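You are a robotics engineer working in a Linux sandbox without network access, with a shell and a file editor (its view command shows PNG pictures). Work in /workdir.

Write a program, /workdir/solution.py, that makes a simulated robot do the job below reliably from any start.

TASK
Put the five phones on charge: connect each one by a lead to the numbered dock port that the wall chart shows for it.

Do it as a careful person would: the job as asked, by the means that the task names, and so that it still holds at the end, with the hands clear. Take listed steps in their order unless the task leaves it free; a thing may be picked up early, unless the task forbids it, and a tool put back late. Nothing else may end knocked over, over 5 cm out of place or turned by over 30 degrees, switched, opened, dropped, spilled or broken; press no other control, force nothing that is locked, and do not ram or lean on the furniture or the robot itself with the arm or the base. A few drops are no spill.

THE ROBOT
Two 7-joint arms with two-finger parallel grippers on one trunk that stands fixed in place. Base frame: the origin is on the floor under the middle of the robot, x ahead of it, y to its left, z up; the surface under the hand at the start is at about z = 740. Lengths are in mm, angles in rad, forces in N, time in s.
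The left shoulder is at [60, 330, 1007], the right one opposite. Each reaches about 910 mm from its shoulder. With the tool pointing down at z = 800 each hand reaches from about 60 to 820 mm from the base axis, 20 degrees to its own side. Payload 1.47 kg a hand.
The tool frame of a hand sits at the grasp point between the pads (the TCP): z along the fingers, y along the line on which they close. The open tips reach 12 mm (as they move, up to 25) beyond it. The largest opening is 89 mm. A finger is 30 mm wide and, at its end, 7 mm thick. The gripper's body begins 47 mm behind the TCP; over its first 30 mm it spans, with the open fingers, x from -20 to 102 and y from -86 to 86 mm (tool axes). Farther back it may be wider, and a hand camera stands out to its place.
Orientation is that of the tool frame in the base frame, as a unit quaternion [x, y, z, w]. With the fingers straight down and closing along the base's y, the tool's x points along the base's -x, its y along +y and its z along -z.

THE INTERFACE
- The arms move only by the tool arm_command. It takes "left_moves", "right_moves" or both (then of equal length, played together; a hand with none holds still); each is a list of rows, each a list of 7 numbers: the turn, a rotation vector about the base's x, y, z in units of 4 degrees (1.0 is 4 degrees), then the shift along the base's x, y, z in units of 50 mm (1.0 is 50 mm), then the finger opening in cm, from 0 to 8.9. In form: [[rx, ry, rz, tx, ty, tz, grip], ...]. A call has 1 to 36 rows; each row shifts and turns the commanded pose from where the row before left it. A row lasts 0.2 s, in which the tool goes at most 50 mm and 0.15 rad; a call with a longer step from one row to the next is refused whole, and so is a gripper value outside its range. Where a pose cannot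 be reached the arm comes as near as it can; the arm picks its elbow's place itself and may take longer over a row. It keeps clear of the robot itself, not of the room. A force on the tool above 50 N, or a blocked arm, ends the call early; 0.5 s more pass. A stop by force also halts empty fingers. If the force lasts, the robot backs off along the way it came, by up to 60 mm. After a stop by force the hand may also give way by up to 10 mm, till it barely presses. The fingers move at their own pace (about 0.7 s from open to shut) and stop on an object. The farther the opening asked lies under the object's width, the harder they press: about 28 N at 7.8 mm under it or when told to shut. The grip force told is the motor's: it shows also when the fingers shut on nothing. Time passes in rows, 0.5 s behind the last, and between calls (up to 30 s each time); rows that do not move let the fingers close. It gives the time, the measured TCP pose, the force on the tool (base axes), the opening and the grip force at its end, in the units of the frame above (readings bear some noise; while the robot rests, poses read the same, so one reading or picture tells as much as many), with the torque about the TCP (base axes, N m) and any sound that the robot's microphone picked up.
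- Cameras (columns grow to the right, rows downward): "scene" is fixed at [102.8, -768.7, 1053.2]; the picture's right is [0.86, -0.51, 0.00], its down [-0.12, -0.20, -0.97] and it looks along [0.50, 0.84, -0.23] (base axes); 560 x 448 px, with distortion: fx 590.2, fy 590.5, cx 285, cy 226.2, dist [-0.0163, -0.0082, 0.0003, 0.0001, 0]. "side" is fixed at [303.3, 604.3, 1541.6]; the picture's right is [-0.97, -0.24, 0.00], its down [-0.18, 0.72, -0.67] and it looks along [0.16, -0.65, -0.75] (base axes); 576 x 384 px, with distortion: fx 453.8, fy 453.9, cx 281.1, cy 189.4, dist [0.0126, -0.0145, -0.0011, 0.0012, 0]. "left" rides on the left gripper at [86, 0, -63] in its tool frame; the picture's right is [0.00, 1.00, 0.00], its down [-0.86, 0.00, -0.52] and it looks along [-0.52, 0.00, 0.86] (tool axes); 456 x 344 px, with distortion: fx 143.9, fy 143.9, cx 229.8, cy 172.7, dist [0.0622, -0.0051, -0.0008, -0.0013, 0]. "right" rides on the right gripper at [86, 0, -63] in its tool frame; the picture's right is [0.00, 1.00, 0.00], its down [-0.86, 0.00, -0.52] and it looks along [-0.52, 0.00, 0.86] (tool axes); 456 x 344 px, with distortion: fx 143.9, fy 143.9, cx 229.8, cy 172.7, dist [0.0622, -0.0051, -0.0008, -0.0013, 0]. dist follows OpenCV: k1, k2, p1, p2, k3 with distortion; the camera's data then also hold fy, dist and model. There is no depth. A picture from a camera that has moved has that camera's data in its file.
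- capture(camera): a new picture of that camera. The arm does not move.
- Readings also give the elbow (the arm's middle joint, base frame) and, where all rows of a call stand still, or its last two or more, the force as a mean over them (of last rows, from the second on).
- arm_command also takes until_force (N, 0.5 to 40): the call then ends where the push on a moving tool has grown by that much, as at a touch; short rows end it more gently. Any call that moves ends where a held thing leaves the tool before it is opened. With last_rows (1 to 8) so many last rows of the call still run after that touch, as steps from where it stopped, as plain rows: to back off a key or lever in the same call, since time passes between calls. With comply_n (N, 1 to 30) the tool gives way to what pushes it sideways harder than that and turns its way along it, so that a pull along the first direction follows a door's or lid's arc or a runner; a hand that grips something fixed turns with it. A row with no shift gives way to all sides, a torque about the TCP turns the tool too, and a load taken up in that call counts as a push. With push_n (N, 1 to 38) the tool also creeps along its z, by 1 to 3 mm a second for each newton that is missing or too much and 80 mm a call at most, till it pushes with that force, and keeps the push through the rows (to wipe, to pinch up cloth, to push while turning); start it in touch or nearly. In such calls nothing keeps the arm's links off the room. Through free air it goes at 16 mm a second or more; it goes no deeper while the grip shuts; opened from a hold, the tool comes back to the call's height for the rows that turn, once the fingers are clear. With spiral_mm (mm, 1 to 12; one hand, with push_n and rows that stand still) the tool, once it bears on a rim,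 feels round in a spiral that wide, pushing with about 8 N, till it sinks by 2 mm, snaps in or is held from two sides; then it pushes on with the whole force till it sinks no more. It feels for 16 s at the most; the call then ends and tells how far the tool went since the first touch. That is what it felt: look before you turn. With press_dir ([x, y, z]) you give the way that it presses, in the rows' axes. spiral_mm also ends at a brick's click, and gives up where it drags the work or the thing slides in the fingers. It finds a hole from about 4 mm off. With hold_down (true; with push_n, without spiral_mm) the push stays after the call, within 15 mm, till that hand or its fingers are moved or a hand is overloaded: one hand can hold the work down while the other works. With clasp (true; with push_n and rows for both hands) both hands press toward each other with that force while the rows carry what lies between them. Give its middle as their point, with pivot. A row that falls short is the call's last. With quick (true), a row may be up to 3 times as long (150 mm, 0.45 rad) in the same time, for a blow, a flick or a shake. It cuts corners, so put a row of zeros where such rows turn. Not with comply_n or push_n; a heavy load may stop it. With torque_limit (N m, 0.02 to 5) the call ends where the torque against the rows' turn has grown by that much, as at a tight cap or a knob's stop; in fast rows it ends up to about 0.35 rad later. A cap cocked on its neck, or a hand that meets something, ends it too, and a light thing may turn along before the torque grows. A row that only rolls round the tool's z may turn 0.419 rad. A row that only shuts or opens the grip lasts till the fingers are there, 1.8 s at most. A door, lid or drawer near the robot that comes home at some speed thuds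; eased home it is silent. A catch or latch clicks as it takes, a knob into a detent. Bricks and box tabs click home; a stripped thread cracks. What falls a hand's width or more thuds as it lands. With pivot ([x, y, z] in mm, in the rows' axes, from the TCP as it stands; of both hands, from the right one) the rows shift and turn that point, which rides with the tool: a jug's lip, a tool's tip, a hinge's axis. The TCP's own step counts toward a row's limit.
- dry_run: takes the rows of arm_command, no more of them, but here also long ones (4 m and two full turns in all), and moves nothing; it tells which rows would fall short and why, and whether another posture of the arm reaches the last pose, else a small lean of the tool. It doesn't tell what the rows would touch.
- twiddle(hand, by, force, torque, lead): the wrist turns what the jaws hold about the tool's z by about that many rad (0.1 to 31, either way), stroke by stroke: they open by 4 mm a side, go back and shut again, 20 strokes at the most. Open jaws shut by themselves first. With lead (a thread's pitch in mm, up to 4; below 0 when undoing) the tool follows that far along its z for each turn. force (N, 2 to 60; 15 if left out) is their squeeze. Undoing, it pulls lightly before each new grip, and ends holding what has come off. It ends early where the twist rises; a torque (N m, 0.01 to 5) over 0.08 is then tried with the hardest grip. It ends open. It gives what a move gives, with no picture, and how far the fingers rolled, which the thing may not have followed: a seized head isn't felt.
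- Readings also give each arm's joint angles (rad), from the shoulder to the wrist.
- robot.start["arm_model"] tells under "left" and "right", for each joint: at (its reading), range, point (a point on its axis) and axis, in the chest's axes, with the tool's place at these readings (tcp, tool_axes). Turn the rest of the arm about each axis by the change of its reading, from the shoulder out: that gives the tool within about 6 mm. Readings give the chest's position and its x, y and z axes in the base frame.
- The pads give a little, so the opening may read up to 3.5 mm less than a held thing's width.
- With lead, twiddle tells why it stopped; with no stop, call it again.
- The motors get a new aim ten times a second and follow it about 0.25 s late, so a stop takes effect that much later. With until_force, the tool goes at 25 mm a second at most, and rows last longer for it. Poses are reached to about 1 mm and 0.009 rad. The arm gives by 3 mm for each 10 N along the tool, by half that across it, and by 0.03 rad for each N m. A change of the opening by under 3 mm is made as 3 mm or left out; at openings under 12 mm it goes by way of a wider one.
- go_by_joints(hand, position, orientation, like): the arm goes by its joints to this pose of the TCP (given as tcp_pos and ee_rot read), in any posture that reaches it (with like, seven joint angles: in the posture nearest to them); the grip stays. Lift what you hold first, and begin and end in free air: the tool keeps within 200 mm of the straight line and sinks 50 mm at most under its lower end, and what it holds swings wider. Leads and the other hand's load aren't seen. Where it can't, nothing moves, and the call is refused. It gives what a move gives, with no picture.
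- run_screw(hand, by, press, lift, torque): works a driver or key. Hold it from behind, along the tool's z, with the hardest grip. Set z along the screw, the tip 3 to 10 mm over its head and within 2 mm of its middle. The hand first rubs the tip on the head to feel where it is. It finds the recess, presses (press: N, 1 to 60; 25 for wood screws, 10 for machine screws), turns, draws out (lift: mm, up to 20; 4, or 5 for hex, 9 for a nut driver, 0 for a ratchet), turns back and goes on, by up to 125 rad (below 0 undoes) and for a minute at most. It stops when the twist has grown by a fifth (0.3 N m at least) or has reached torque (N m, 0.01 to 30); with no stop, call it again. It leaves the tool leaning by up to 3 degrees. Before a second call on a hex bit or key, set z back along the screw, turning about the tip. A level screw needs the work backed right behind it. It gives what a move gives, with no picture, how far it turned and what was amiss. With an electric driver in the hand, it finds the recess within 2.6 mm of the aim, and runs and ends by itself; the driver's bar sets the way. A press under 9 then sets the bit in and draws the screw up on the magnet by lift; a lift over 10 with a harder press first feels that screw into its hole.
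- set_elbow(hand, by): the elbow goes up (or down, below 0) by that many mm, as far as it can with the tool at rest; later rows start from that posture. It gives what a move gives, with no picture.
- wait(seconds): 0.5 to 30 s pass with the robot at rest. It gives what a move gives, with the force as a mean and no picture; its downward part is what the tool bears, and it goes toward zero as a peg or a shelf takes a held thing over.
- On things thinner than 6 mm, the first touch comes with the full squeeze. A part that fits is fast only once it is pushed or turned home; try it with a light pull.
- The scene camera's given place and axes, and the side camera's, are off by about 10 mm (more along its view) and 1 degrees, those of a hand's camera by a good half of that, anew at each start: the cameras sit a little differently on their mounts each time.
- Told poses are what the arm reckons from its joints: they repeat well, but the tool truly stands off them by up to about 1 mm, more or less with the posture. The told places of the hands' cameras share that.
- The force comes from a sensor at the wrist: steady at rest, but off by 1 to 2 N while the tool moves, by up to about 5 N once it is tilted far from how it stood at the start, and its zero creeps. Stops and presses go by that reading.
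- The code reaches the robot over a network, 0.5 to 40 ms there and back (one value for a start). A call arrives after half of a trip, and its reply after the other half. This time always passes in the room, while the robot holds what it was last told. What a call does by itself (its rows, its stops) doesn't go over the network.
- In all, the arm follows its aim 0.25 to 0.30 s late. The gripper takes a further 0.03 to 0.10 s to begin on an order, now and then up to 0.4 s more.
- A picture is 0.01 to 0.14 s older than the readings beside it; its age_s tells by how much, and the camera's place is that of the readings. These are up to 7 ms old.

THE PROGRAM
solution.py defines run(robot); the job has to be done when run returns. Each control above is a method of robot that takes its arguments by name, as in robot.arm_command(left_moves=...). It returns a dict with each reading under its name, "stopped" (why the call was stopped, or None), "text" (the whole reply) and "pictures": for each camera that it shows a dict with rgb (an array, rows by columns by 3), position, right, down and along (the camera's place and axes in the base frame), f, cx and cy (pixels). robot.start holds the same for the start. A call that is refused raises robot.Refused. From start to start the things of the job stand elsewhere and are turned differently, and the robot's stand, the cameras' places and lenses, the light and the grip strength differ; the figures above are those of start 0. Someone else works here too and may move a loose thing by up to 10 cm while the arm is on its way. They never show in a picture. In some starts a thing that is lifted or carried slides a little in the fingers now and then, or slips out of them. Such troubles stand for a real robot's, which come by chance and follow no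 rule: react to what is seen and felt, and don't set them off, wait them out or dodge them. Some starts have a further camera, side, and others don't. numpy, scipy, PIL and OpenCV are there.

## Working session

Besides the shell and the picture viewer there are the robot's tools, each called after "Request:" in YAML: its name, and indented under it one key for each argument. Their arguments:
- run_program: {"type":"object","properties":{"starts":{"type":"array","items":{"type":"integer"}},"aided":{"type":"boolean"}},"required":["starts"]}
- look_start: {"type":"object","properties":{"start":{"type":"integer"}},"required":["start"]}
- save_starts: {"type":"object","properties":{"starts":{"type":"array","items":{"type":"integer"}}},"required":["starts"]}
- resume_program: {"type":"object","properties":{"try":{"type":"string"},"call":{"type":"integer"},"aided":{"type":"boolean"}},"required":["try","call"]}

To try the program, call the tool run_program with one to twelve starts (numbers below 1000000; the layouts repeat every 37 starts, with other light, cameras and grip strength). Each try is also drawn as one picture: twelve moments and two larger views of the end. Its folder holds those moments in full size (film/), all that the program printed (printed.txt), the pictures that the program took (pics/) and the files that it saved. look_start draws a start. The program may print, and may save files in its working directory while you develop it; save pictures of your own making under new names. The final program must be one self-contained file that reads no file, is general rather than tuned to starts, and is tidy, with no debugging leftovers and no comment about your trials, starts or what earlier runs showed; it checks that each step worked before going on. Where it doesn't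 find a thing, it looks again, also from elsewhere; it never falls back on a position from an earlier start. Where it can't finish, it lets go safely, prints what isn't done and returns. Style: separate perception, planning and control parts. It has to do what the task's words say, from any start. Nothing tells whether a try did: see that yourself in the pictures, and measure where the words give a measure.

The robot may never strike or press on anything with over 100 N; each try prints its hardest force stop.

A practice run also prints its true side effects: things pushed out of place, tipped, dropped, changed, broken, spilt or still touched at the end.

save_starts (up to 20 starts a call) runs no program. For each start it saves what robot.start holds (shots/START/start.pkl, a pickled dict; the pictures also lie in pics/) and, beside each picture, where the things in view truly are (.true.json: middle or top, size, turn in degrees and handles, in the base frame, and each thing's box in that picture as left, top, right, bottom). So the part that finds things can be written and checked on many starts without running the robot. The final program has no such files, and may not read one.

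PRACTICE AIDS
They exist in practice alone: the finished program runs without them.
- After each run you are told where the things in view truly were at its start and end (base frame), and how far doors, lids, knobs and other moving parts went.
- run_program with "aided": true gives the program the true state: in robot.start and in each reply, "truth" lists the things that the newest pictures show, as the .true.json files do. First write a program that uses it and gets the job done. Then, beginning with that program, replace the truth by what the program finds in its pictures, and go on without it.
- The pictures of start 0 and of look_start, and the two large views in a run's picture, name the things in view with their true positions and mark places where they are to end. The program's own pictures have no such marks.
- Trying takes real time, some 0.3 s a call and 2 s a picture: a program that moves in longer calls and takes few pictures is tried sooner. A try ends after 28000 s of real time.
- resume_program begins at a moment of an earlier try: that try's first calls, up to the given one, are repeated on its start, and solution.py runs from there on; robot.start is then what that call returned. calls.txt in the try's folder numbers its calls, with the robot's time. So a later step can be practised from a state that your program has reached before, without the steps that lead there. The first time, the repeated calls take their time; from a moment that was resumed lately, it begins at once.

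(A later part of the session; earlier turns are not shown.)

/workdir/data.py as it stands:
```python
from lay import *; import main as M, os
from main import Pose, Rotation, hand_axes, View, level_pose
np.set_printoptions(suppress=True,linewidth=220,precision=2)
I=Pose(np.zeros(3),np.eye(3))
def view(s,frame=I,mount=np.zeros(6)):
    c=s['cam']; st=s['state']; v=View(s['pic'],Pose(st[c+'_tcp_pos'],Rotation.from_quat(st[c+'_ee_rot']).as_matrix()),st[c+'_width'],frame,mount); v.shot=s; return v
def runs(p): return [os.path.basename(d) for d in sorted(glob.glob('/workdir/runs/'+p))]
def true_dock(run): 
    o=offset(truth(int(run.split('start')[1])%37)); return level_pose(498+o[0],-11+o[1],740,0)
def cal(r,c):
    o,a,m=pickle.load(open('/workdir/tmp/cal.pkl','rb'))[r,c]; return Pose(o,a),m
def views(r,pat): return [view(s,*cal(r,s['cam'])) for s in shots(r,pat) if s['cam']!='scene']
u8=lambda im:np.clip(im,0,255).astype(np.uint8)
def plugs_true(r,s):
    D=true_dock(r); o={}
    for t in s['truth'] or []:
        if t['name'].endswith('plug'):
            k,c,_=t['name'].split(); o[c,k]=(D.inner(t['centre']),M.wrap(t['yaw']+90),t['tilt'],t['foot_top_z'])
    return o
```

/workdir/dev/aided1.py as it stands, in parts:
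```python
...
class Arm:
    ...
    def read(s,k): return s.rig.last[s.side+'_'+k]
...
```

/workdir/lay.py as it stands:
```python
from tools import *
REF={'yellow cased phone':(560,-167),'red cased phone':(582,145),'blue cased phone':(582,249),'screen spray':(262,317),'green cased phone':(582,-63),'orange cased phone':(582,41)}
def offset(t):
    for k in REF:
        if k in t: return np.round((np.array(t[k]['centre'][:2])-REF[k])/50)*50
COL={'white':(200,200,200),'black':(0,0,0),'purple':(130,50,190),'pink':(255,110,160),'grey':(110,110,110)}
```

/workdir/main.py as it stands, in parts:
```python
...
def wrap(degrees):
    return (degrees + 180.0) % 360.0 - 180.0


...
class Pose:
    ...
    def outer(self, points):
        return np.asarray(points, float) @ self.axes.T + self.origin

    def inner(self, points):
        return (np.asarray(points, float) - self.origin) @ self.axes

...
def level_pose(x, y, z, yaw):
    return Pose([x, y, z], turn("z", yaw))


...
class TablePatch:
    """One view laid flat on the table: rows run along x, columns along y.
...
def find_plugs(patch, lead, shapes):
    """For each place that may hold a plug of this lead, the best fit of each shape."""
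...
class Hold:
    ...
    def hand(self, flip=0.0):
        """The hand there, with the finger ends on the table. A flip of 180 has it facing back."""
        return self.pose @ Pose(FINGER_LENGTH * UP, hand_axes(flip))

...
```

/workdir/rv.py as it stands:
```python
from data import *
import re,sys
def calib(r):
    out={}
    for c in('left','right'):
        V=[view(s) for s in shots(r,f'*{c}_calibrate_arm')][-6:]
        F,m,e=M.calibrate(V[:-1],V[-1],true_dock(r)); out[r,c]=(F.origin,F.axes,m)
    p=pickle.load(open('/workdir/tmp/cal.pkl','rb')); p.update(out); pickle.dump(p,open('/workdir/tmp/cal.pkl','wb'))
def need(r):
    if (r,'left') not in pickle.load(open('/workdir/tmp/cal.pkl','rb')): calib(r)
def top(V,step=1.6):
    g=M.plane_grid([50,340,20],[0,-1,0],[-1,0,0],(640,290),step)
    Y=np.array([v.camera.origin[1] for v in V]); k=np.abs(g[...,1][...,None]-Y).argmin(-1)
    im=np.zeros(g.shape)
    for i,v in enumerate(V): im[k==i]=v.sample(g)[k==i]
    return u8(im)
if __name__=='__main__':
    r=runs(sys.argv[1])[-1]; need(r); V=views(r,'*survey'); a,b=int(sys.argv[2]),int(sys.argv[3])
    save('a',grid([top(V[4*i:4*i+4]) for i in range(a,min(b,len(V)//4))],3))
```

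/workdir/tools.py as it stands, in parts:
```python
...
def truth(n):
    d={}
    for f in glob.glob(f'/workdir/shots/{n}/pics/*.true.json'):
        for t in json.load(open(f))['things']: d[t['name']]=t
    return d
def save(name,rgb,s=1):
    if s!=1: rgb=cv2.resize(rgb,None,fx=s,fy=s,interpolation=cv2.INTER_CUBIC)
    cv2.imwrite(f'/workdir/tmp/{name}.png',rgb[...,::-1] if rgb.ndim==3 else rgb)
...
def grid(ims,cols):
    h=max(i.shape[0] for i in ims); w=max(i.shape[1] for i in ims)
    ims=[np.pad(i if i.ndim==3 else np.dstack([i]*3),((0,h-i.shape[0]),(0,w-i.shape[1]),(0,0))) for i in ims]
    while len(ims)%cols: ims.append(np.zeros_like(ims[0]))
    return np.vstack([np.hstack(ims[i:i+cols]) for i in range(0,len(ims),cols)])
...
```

```bash
cd /workdir && cat > t_ev.py <<'E'
from rv import *
r=runs(sys.argv[1])[-1]; need(r); L={l.name:l for l in M.LEADS}; ims=[]
for a in sys.argv[2:]:
    n,c=a.split(':'); v=views(r,f'{int(n):03d}*')[0]; lead=L[c]
    ctr=v.hand.outer([60,0,0])
    P=M.TablePatch(v,(-280,ctr[1]-150),(0,ctr[1]+150),.8)
    im=u8(P.colour*128); im[~P.known]//=2
    ev=u8(np.dstack([P.evidence[lead]*120+128]*3))
    for fits in M.find_plugs(P,lead,[(M.WIDE,False),(lead.phone_plug,False)]): print(a,[(p.kind.name,p.centre[:2].round(),round(p.yaw),round(p.fit,2),round(p.support)) for p in fits])
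    ims+=[im[::-1,::-1],ev[::-1,::-1]]
save('a',grid(ims,4))
E
python t_ev.py 014_start2 24:black 25:black; cp tmp/a.png tmp/b.png; python t_ev.py 014_start21 17:grey 19:grey
```

```text
24:black [('wide', array([-71., 207.]), -2, 0.75, 557), ('slim', array([-71., 207.]), -2, 0.99, 522)]
24:black [('wide', array([-71., 207.]), -2, 0.75, 558), ('slim', array([-71., 207.]), -2, 0.99, 523)]
24:black [('wide', array([-71., 207.]), -2, 0.75, 558), ('slim', array([-71., 207.]), -2, 0.99, 523)]
24:black [('wide', array([-71., 208.]), -2, 0.75, 558), ('slim', array([-71., 208.]), -2, 0.99, 523)]
24:black [('wide', array([-71., 208.]), -2, 0.75, 558), ('slim', array([-71., 208.]), -2, 0.99, 523)]
25:black [('wide', array([-72., 208.]), 0, 0.69, 508), ('slim', array([-72., 208.]), -2, 0.99, 512)]
25:black [('wide', array([-119.,   97.]), -34, 0.37, 217), ('slim', array([-118.,   97.]), -32, 0.84, 344)]
17:grey [('wide', array([-114., -190.]), 30, 0.7, 405), ('round', array([-110., -189.]), 28, 0.82, 268)]
17:grey [('wide', array([ -87., -238.]), 26, -0.11, -66), ('round', array([ -84., -236.]), 28, 0.43, 155)]
19:grey [('wide', array([-234.,  321.]), 36, 0.17, 130), ('round', array([-231.,  321.]), 32, 0.23, 113)]
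```

View /workdir/tmp/b.png

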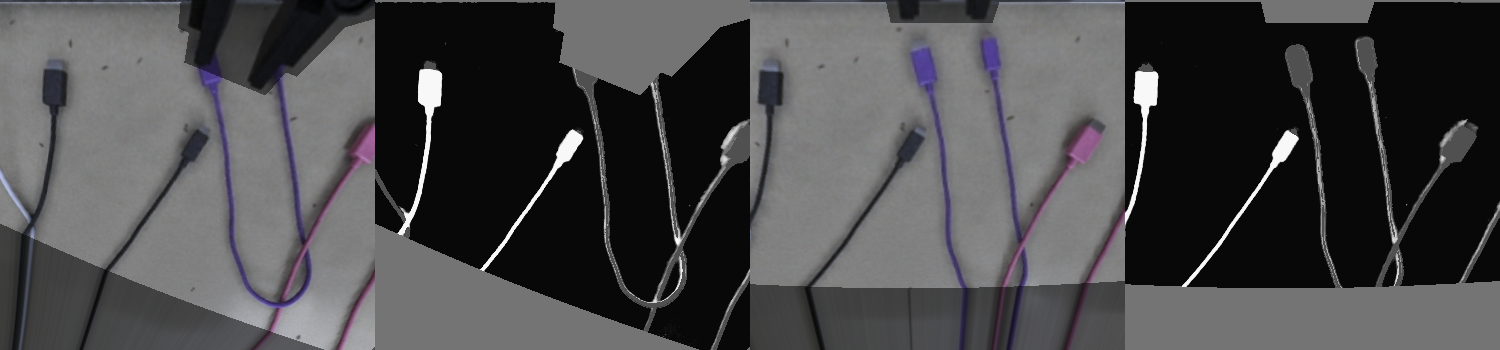

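View /workdir/tmp/a.png

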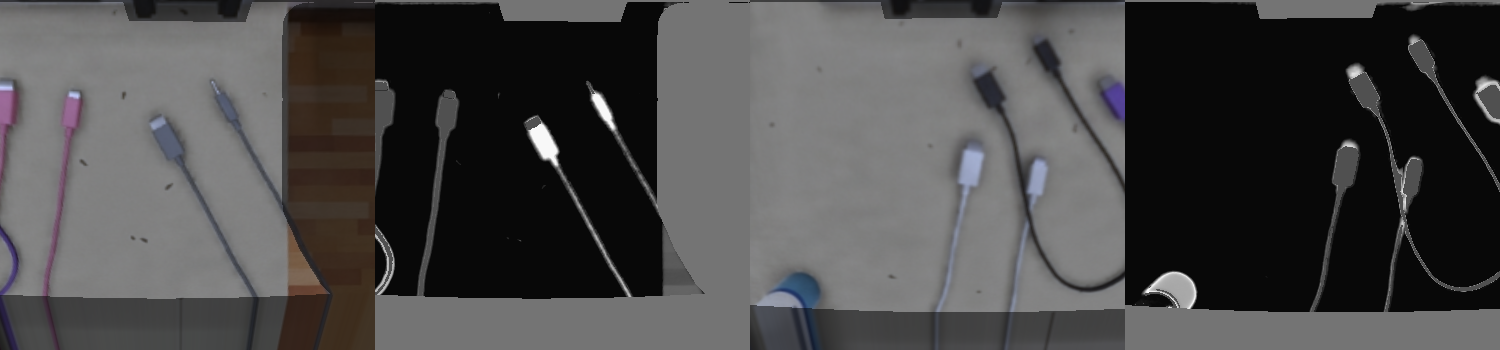

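```bash
cd /workdir && python t_ev.py 014_start21 18:grey 22:white; sed -n '/TASK white lead.s slim/,/TASK grey/p' runs/014_start21/log.txt | grep -v STATE | cut -c1-150 | head -40
```

```text
18:grey [('wide', array([-72., 172.]), 30, 0.17, 117), ('round', array([-69., 176.]), 32, 0.53, 218)]
18:grey [('wide', array([-46., 125.]), 30, -0.23, -139), ('round', array([-42., 127.]), 30, 0.18, 63)]
22:white [('wide', array([-74., 123.]), -14, 0.59, 347), ('slim', array([-74., 123.]), -14, 0.95, 395)]
TASK white lead's slim plug into phone 1 from the left None
   #59 arm l t84 [498.4, 164.0, 843.7] [-11.9, 12.0, 0.1] F [-0.2, 0.0, 0.0] w 18.1 q -2.6 
   #60 shot 21 left inspect
INSPECT True [-144.2  132.6] -29  0.82 err [ 0.4 -0.4] 0 [740.0, 748.0]
   #61 arm l t85 [407.0, 202.4, 839.3] [-36.5, -0.1, -0.1] F [0.1, -0.2, -0.1] w 13.2 q -2.9 
   #62 arm l t89 [407.2, 202.4, 770.3] [-36.4, -0.0, -0.1] F [0.0, -0.7, -0.3] w 13.2 q -2.8 
   #63 arm l t91 [407.0, 202.3, 764.8] [-36.4, -0.0, -0.1] F [0.1, -0.2, -0.5] w 13.2 q -2.8 TOUCH
   #64 arm l t91 [406.9, 202.3, 764.8] [-36.4, -0.0, -0.1] F [0.2, -0.2, -0.5] w 13.2 q -2.8 
   #65 arm l t92 [407.1, 202.3, 765.6] [-36.4, -0.0, -0.1] F [0.03, -0.22, 0.08] w 2.7 q -2.8 
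RELAY to [-72.  132.6   0. ] CORD [-190.9  161.5    0. ] rest 0.8 width 2.7 crowding 2
   #66 arm l t96 [470.9, 175.8, 769.2] [-7.6, 0.3, -0.1] F [0.0, -0.7, -0.6] w 2.7 q -2.3 
   #67 arm l t97 [470.8, 175.8, 770.1] [-7.6, 0.2, -0.1] F [0.0, -0.5, -0.5] w 2.7 q -2.3 
   #68 arm l t99 [471.2, 175.6, 765.5] [-7.6, 0.2, -0.1] F [-0.3, -0.2, 0.3] w 2.7 q -2.3 TOUCH
   #69 arm l t100 [471.2, 175.6, 765.5] [-7.6, 0.2, -0.1] F [-0.37, -0.19, -0.13] w 12.7 q -2.3 
   #70 arm l t102 [469.4, 176.1, 843.8] [-7.6, 0.2, -0.1] F [0.1, -0.3, -0.5] w 12.7 q -2.5 
TASK white lead's slim plug into phone 1 from the left None
   #71 arm l t103 [570.8, 173.5, 843.3] [-0.2, 12.2, 0.4] F [-0.3, -0.3, 0.3] w 18.9 q -2.5 
   #72 shot 22 left inspect
INSPECT True [-74.1 122.9] -14  0.97 err [ 0.3 -0.5] 1 [740.0, 748.0]
   #73 arm l t105 [519.5, 164.7, 839.3] [-14.2, 0.1, 0.5] F [-0.1, 0.0, 0.0] w 18.9 q -2.6 
   #74 arm l t108 [519.5, 164.3, 770.8] [-14.3, -0.1, 0.1] F [0.2, -0.2, -0.2] w 18.9 q -2.5 
   #75 arm l t110 [519.5, 164.7, 768.1] [-14.3, -0.1, 0.1] F [-0.3, -0.5, 0.5] w 18.9 q -2.5 TOUCH
   #76 arm l t111 [519.4, 164.7, 768.2] [-14.3, -0.1, 0.1] F [-0.2, -0.5, -0.1] w 18.9 q -2.5 
   #77 arm l t112 [520.5, 163.7, 771.8] [-14.1, -0.3, 0.2] F [0.03, -0.26, 5.54] w 0.0 q -2.5 
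RELAY to [-102.   170.9    0. ]  rest 4.1 width 0.0 crowding 22
   #78 arm l t113 [520.1, 163.7, 771.8] [-14.3, -0.1, 0.1] F [0.02, -0.46, 0.01] w 12.7 q -2.5 
   #79 arm l t115 [518.5, 165.4, 843.0] [-14.3, -0.2, 0.1] F [0.2, -0.1, -0.5] w 12.7 q -2.6 
   #80 arm l t116 [557.8, 115.3, 873.0] [-0.2, 15.1, -0.0] F [-0.1, -0.3, -0.2] w 12.7 q -2.4 
   #81 shot 23 left survey
   #82 arm l t118 [557.4, 255.7, 873.3] [-0.4, 14.9, -0.2] F [-0.6, -0.1, -0.1] w 12.7 q -2.7 
   #83 shot 24 left survey
   #84 arm l t119 [557.5, 255.5, 938.6] [-0.4, 14.9, -0.0] F [-0.3, 0.2, -0.3] w 12.7 q -2.7 
   #85 go_ l t122 [329.6, 500.3, 1020.0] [30.0, -0.0, 0.1] F [0.0, -0.5, -0.1] w 12.7 q [-2.3, 1.2, 2.3, 2.3, -0.8, 1.8, -2.3] 
   #86 go_ r t125 [557.1, -26.7, 939.6] [0.3, 15.1, 0.1] F [0.5, -0.1, -0.4] w 24.0 q [-0.1, 0.8, 1.0, 1.2, -0.5, 1.6, -2.3] 
   #87 arm r t126 [556.4, -26.0, 874.8] [0.3, 15.2, 0.1] F [0.3, 0.0, -0.2] w 24.0 q -2.3 
   #88 shot 25 right survey
   #89 arm r t128 [557.9, -166.5, 875.0] [0.3, 15.1, 0.1] F [0.4, 0.1, 0.1] w 24.0 q -2.5 
   #90 shot 26 right survey
TASK grey lead's round plug into phone 5 from the left [ -72. -156.    0.]
```

View /workdir/tmp/a.png

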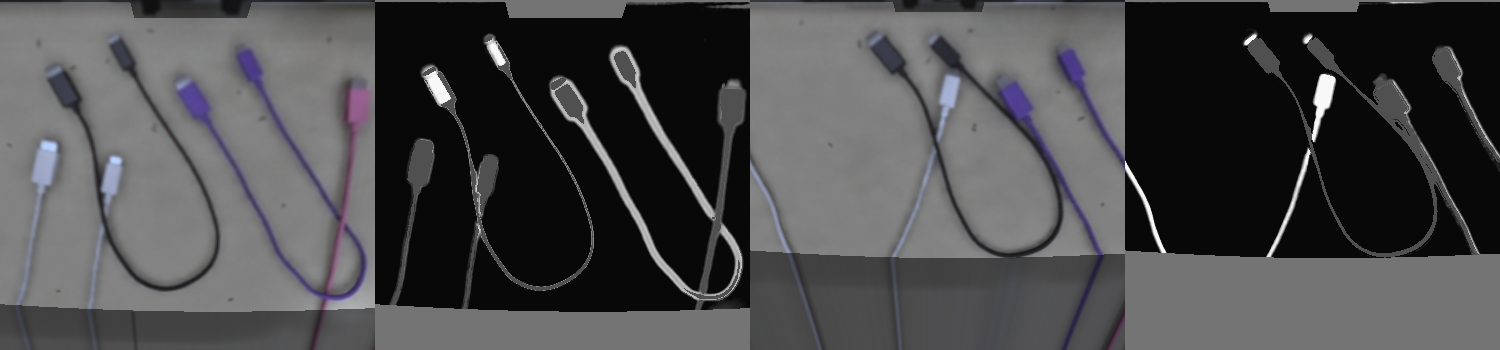

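```bash
cd /workdir && awk '/TASK purple lead.s wide/{c++} c==1' runs/014_start32/log.txt | grep -v STATE | cut -c1-200 | sed -n '7,22p;44,60p'; awk '/TASK pink lead.s wide plug into port 5 None/{c++} c==1' runs/014_start1/log.txt | grep -v STATE | cut -c1-170 | sed -n '9,26p'
```

```text
   #113 arm l t170 [432.0, 120.3, 765.3] [16.3, 0.1, -0.5] F [0.1, 0.2, -0.1] w 22.0 q -1.8 TOUCH
   #114 arm l t171 [432.1, 120.2, 766.3] [16.3, 0.1, -0.5] F [0.1, 0.2, 0.3] w 22.0 q -1.8 
   #115 arm l t172 [432.0, 120.2, 766.4] [16.3, 0.1, -0.5] F [0.14, 0.06, -0.15] w 16.0 q -1.8 
GRIP purple lead's wide plug into port 1 rest 0.6 width 16.0 crowding 0
   #116 arm l t178 [504.8, 296.1, 780.4] [0.5, 0.2, 0.2] F [0.1, 0.0, -0.2] w 16.0 q -2.5 
   #117 shot 27 left pre
HELD pre [-5.3 -0.2 22.4] (1.0, 90, [753.0, 762.0])
   #118 arm l t180 [516.3, 296.0, 780.3] [0.5, 0.2, 0.2] F [0.05, 0.07, -0.29] w 16.0 q -2.5 
   #119 arm l t182 [519.6, 296.2, 780.3] [0.5, 0.5, 0.2] F [-3.08, 0.68, 0.08] w 16.0 q -2.5 
   #120 arm l t183 [519.8, 296.0, 779.8] [0.5, 0.8, 0.2] F [-9.47, 0.99, 2.25] w 16.0 q -2.5 
   #121 arm l t184 [520.0, 296.0, 779.6] [0.2, 1.1, 0.2] F [-15.48, 0.44, 4.71] w 16.0 q -2.5 
   #122 arm l t186 [520.1, 296.0, 779.7] [0.2, 1.6, 0.2] F [-18.07, 0.38, 2.9] w 16.0 q -2.5 
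   #123 arm l t188 [520.2, 295.9, 779.8] [0.2, 2.1, 0.3] F [-25.82, 1.14, 6.66] w 16.0 q -2.5 
   #124 arm l t189 [521.2, 295.9, 779.6] [0.1, 2.6, 0.3] F [-28.91, -0.14, 3.85] w 16.0 q -2.5 
   #125 arm l t191 [522.5, 296.1, 779.2] [0.1, 2.7, 0.3] F [-30.03, 0.74, 2.78] w 16.0 q -2.5 
   #126 arm l t192 [524.7, 295.9, 778.6] [0.1, 3.0, 0.3] F [-31.02, 0.29, 1.46] w 16.0 q -2.5 
   #148 arm l t228 [523.3, 295.8, 780.8] [0.5, 0.2, 0.2] F [-0.19, -0.07, -0.34] w 16.0 q -2.5 
   #149 arm l t229 [526.5, 296.0, 780.8] [0.5, 0.2, 0.2] F [-0.15, -0.14, -0.22] w 16.0 q -2.5 
   #150 arm l t231 [529.4, 295.8, 780.8] [0.5, 0.2, 0.2] F [-0.15, -0.11, -0.29] w 16.0 q -2.5 
   #151 arm l t232 [531.7, 296.1, 781.4] [0.5, 0.3, 0.3] F [-3.49, 0.69, 1.28] w 16.0 q -2.5 
   #152 arm l t234 [531.7, 296.2, 781.4] [0.5, 0.3, 0.3] F [-8.84, 1.18, 3.68] w 16.0 q -2.5 
   #153 arm l t235 [531.8, 296.2, 781.5] [0.2, 0.5, 0.3] F [-14.92, 0.98, 4.54] w 16.0 q -2.5 
   #154 arm l t237 [531.8, 296.2, 781.5] [0.1, 0.6, 0.3] F [-22.47, 1.85, 6.36] w 16.0 q -2.5 
   #155 arm l t238 [531.8, 296.2, 781.5] [0.1, 0.7, 0.3] F [-26.82, 0.24, 6.29] w 16.0 q -2.5 
   #156 arm l t240 [531.8, 296.2, 781.6] [0.1, 0.9, 0.3] F [-32.9, 1.69, 7.51] w 16.0 q -2.5 
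   #157 arm l t242 [531.7, 296.3, 781.6] [0.0, 1.3, 0.3] F [-37.87, 1.01, 6.15] w 16.0 q -2.5 
   #158 arm l t244 [531.6, 296.2, 781.4] [0.5, 0.2, 0.2] F [-0.31, -0.17, -1.45] w 16.0 q -2.5 
   #159 arm l t246 [514.9, 296.1, 781.7] [0.5, 0.1, 0.2] F [0.1, -0.2, -0.3] w 16.0 q -2.5 
   #160 arm l t247 [516.1, 296.7, 782.7] [0.5, 0.2, 0.2] F [-0.05, -0.13, -0.27] w 16.0 q -2.5 
   #161 arm l t249 [519.9, 296.8, 782.6] [0.5, 0.2, 0.2] F [-0.22, -0.05, -0.22] w 16.0 q -2.5 
   #162 arm l t250 [522.8, 297.1, 782.4] [0.5, 0.2, 0.2] F [-0.16, -0.01, -0.15] w 16.0 q -2.5 
   #163 arm l t252 [526.2, 296.4, 782.6] [0.5, 0.2, 0.2] F [-0.41, -0.14, -0.3] w 16.0 q -2.5 
   #164 arm l t253 [529.1, 296.6, 782.5] [0.5, 0.2, 0.2] F [-0.27, -0.19, -0.16] w 16.0 q -2.5 
   #258 arm r t420 [477.6, -29.1, 766.1] [-52.0, 0.1, -0.1] F [-0.18, -0.35, -0.3] w 16.1 q -1.3 
GRIP pink lead's wide plug into port 5 rest 0.5 width 16.1 crowding 0
   #259 arm r t424 [506.1, -119.0, 780.1] [0.3, 0.1, 0.1] F [-0.3, -0.3, -0.2] w 16.1 q -2.3 
   #260 shot 41 right pre
HELD pre [-4.9 -0.1 19.1] (0.0, 82, [753.0, 768.0])
   #261 arm r t426 [517.1, -119.2, 780.4] [0.3, 0.1, 0.1] F [-0.11, -0.32, -0.26] w 16.1 q -2.3 
   #262 arm r t428 [520.5, -118.9, 779.6] [0.2, 0.3, 0.0] F [-3.63, -0.93, 0.98] w 16.1 q -2.3 
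   #263 arm r t429 [520.6, -119.0, 779.8] [0.3, 0.6, 0.0] F [-7.64, -0.8, 1.6] w 16.1 q -2.3 
   #264 arm r t431 [520.7, -118.9, 780.0] [0.3, 0.9, -0.2] F [-13.82, -2.01, 4.3] w 16.1 q -2.3 
   #265 arm r t432 [520.9, -118.9, 780.1] [0.5, 1.4, -0.3] F [-18.99, -2.8, 5.11] w 16.1 q -2.3 
   #266 arm r t434 [520.4, -119.0, 779.7] [0.2, 0.1, 0.1] F [-0.93, -0.06, -0.29] w 16.1 q -2.3 
   #267 arm r t435 [517.9, -119.3, 780.1] [0.2, 0.1, 0.1] F [-0.5, -0.5, -0.3] w 16.1 q -2.3 
   #268 arm r t436 [517.8, -117.9, 780.1] [0.3, 0.1, 0.1] F [-0.43, -0.04, -0.29] w 16.1 q -2.3 
   #269 arm r t438 [520.7, -117.8, 780.1] [0.2, 0.3, 0.0] F [-2.83, -0.98, -0.79] w 16.1 q -2.3 
   #270 arm r t440 [520.8, -117.8, 780.2] [0.3, 0.5, 0.0] F [-9.01, -1.58, 2.87] w 16.1 q -2.3 
   #271 arm r t441 [521.0, -117.8, 780.3] [0.5, 1.0, -0.2] F [-14.29, -2.16, 3.5] w 16.1 q -2.3 
   #272 arm r t443 [521.1, -117.8, 780.4] [0.5, 1.3, -0.2] F [-19.27, -2.01, 5.48] w 16.1 q -2.3 
   #273 arm r t444 [520.7, -117.9, 780.1] [0.2, 0.1, 0.1] F [-1.21, 0.09, -0.78] w 16.1 q -2.3 
```

```bash
cd /workdir && cat > t_push.py <<'E'
import re,glob,sys,numpy as np
for d in sorted(glob.glob('runs/'+sys.argv[1])):
    L=open(d+'/log.txt').read().split('\n'); out={}
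    for i,l in enumerate(L):
        if l.startswith('SEATED') and '(0, 0)' in l:
            kind=re.search(r"'s (\w+) plug",l)[1]; fin=float(re.search(r'\) \[ *(\S+)',l)[1])
            rows=[]; j=i-1
            while L[j].startswith('   #') and ' arm ' in L[j]:
                m=re.search(r't\d+ \[(\S+), .*F \[(\S+), (\S+), (\S+)\]',L[j]); rows.append((float(m[1]),-float(m[2]),'snap' in L[j])); j-=1
            rows=rows[::-1]; x0=rows[-1][0]-fin
            out.setdefault(kind,[]).append(' '.join(f'{x-x0:.0f}:{f:.0f}' for x,f,s in rows[1:-1]))
    for k,v in out.items(): print(d[5:],k,' | '.join(v[:3]))
E
python t_push.py '01[34]*'
```

```text
013_start0 slim -0:5 1:9 3:10 6:11 | 1:4 1:9 1:15 5:14 7:12 | 0:3 1:7 1:13 4:14 4:19 7:16
013_start0 round 2:0 4:3 5:7 8:5 9:9 10:14 11:18 15:15
013_start0 wide 0:3 1:7 3:10 4:12 8:12 | 0:5 0:9 2:11 4:12 6:13 9:12 | -0:4 0:6 1:10 2:13 3:15 6:16 8:15
013_start11 slim 0:4 1:8 2:12 6:9 | 1:2 2:5 4:10 6:9 | 0:3 1:6 2:10 3:14 3:17 7:16
013_start11 wide -0:4 1:7 2:11 3:13 7:13 | 0:3 1:6 2:9 4:12 4:15 8:14 | -0:3 -0:7 2:9 2:11 4:13 4:16 8:13
013_start18 slim 1:2 2:7 3:11 4:13 8:12 | 1:4 1:6 2:11 3:14 4:17 8:15
013_start18 round 2:2 3:5 5:5 7:10 8:12 9:16 12:15
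013_start18 wide 0:4 1:8 2:12 3:13 6:13 8:15 | -1:6 0:9 1:10 2:14 3:17 8:15 | 0:4 1:8 3:11 5:13 8:13
013_start3 slim 1:2 1:9 2:10 6:10 | 1:3 2:7 3:10 7:10 | 1:2 2:5 2:11 2:15 4:15 8:16
013_start3 round 2:1 4:2 7:3 9:6 10:8 13:9
013_start3 wide 1:2 2:6 4:8 7:8 9:10 | 1:1 2:4 4:7 5:10 6:13 10:10 | -1:3 0:6 1:9 1:12 3:14 4:17 8:14
014_start1 slim 0:3 2:9 3:11 6:9 | 1:4 1:8 2:11 6:12 | 1:3 3:6 3:11 6:12 8:13
014_start1 wide 0:5 1:9 2:12 3:15 4:19 8:15 | 1:3 2:6 4:8 6:9 8:9 | -0:6 2:7 2:11 6:12 8:10
014_start1 round 1:0 4:2 6:4 9:5 10:8 12:9 15:9
014_start2 slim 1:4 2:8 3:11 4:14 7:14 | 1:3 1:6 2:11 2:13 6:13
014_start2 wide 1:2 2:5 4:9 4:11 6:14 10:12
014_start21 slim -0:6 0:10 2:14 3:17 6:17 | -0:4 1:7 2:12 3:16 7:13
014_start21 wide -1:5 1:9 2:13 6:9
014_start32 slim 1:2 2:6 3:12 4:15 5:18 9:18 | 2:2 3:7 4:9 7:9 | 1:2 3:6 4:9 6:9
014_start32 wide 0:3 0:6 2:9 4:10 7:11 | 1:3 2:7 3:11 6:12 8:10 | -0:5 -0:10 3:9 4:12 4:16 6:20 7:19 9:22
014_start32 round 2:0 4:2 7:3 8:6 10:9 12:9 14:11
```

```bash
cd /workdir && python - <<'E'
from data import *
import collections
D=collections.defaultdict(list)
for n in range(37):
    t=truth(n); o=offset(t); d=np.array([498+o[0],-11+o[1]])
    for k,v in t.items():
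        if 'plug' in k or 'lead' in k: continue
        D[k].append((tuple((np.array(v['centre'][:2])-d).round()),tuple(v.get('size',())),tuple(v['foot_top_z'])))
for k,v in D.items(): print(k,len(v),collections.Counter(v).most_common(3))
# camera-bottle clearance at first grasps
for n in range(37):
    t=truth(n); o=offset(t); d=np.array([498+o[0],-11+o[1]])
    for k in('wide white plug','slim white plug'):
        p=t[k]; y=M.wrap(p['yaw']+90); P=M.level_pose(*(np.array(p['centre'][:2])-d),0,y); b=P.inner([-236,328,0])
        if b[0]>-150: print(n,k,P.origin[:2],y,'bottle in plug frame',b[:2])
E
```

```text
yellow cased phone 18 [(((np.float64(62.0), np.float64(-156.0)), (52.0, 120.0, 14.0), (782.0, 796.0)), 18)]
screen spray 7 [(((np.float64(-236.0), np.float64(328.0)), (34.0, 34.0, 106.0), (740.0, 846.0)), 7)]
red cased phone 6 [(((np.float64(84.0), np.float64(156.0)), (78.0, 164.0, 14.0), (782.0, 796.0)), 6)]
blue cased phone 6 [(((np.float64(84.0), np.float64(260.0)), (78.0, 164.0, 14.0), (782.0, 796.0)), 6)]
1 wide white plug [-108.  237.] -13.0 bottle in plug frame [-145.19   59.87]
1 slim white plug [-120.  184.] -13.0 bottle in plug frame [-145.42  114.21]
2 wide white plug [-76. 265.] 13.0 bottle in plug frame [-141.73   97.38]
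2 slim white plug [-77. 210.] 9.0 bottle in plug frame [-138.58  141.42]
3 wide white plug [-120.  304.] 24.0 bottle in plug frame [-96.21  69.11]
3 slim white plug [-77. 262.] 21.0 bottle in plug frame [-124.79  118.6 ]
5 wide white plug [-101.  274.] 29.0 bottle in plug frame [-91.89 112.68]
5 slim white plug [-72. 228.] 29.0 bottle in plug frame [-94.96 166.97]
8 wide white plug [-85. 251.] 7.0 bottle in plug frame [-140.49   94.83]
8 slim white plug [-78. 197.] 7.0 bottle in plug frame [-140.86  149.28]
10 wide white plug [-135.  202.] -1.0 bottle in plug frame [-103.18  124.22]
10 slim white plug [-137.  153.] -1.0 bottle in plug frame [-102.04  173.25]
11 wide white plug [-113.  282.] -18.0 bottle in plug frame [-131.19    5.74]
11 slim white plug [-130.  231.] -18.0 bottle in plug frame [-130.79   59.5 ]
12 wide white plug [-109.  283.] -10.0 bottle in plug frame [-132.88   22.26]
12 slim white plug [-118.  229.] -10.0 bottle in plug frame [-133.4    77.01]
14 wide white plug [-100.  253.] -6.0 bottle in plug frame [-143.09   60.37]
14 slim white plug [-105.  200.] -6.0 bottle in plug frame [-143.66  113.61]
16 wide white plug [-92. 301.] -11.0 bottle in plug frame [-146.51   -0.97]
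19 wide white plug [-85. 311.] 21.0 bottle in plug frame [-134.88   69.98]
19 slim white plug [-65. 260.] 21.0 bottle in plug frame [-135.27  124.76]
20 wide white plug [-98. 294.] 28.0 bottle in plug frame [-105.88   94.81]
20 slim white plug [-72. 247.] 28.0 bottle in plug frame [-106.78  148.51]
21 wide white plug [-133.  189.] -12.0 bottle in plug frame [-129.65  114.55]
21 slim white plug [-144.  136.] -12.0 bottle in plug frame [-129.91  168.68]
22 wide white plug [-120.  279.] -19.0 bottle in plug frame [-125.63    8.56]
22 slim white plug [-137.  228.] -19.0 bottle in plug frame [-126.16   62.32]
23 wide white plug [-137.  242.] -14.0 bottle in plug frame [-116.86   59.5 ]
23 slim white plug [-150.  189.] -14.0 bottle in plug frame [-117.07  114.07]
26 wide white plug [-126.  240.] 3.0 bottle in plug frame [-105.24   93.64]
26 slim white plug [-123.  186.] 3.0 bottle in plug frame [-105.41  147.72]
27 wide white plug [-95. 249.] 36.0 bottle in plug frame [-67.64 146.79]
27 slim white plug [-65. 204.] 36.0 bottle in plug frame [-65.46 200.83]
28 wide white plug [-87. 277.] 22.0 bottle in plug frame [-119.05  103.1 ]
28 slim white plug [-58. 229.] 31.0 bottle in plug frame [-101.59  176.54]
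31 wide white plug [-154.  251.] 24.0 bottle in plug frame [-43.59 103.7 ]
31 slim white plug [-132.  202.] 24.0 bottle in plug frame [-43.76 157.41]
33 wide white plug [-93. 285.] -33.0 bottle in plug frame [-143.35  -41.82]
33 slim white plug [-122.  239.] -33.0 bottle in plug frame [-144.08   12.55]
35 wide white plug [-103.  274.] 7.0 bottle in plug frame [-125.43   69.81]
35 slim white plug [-96. 220.] 7.0 bottle in plug frame [-125.79  124.26]
36 wide white plug [-116.  289.] 37.0 bottle in plug frame [-72.37 103.36]
36 slim white plug [-84. 246.] 33.0 bottle in plug frame [-82.82 151.56]
```

View /workdir/runs/014_start1/film/07_269s.png

```text
The path /workdir/runs/014_start1/film/07_269s.png does not exist. Please provide a valid path.
```

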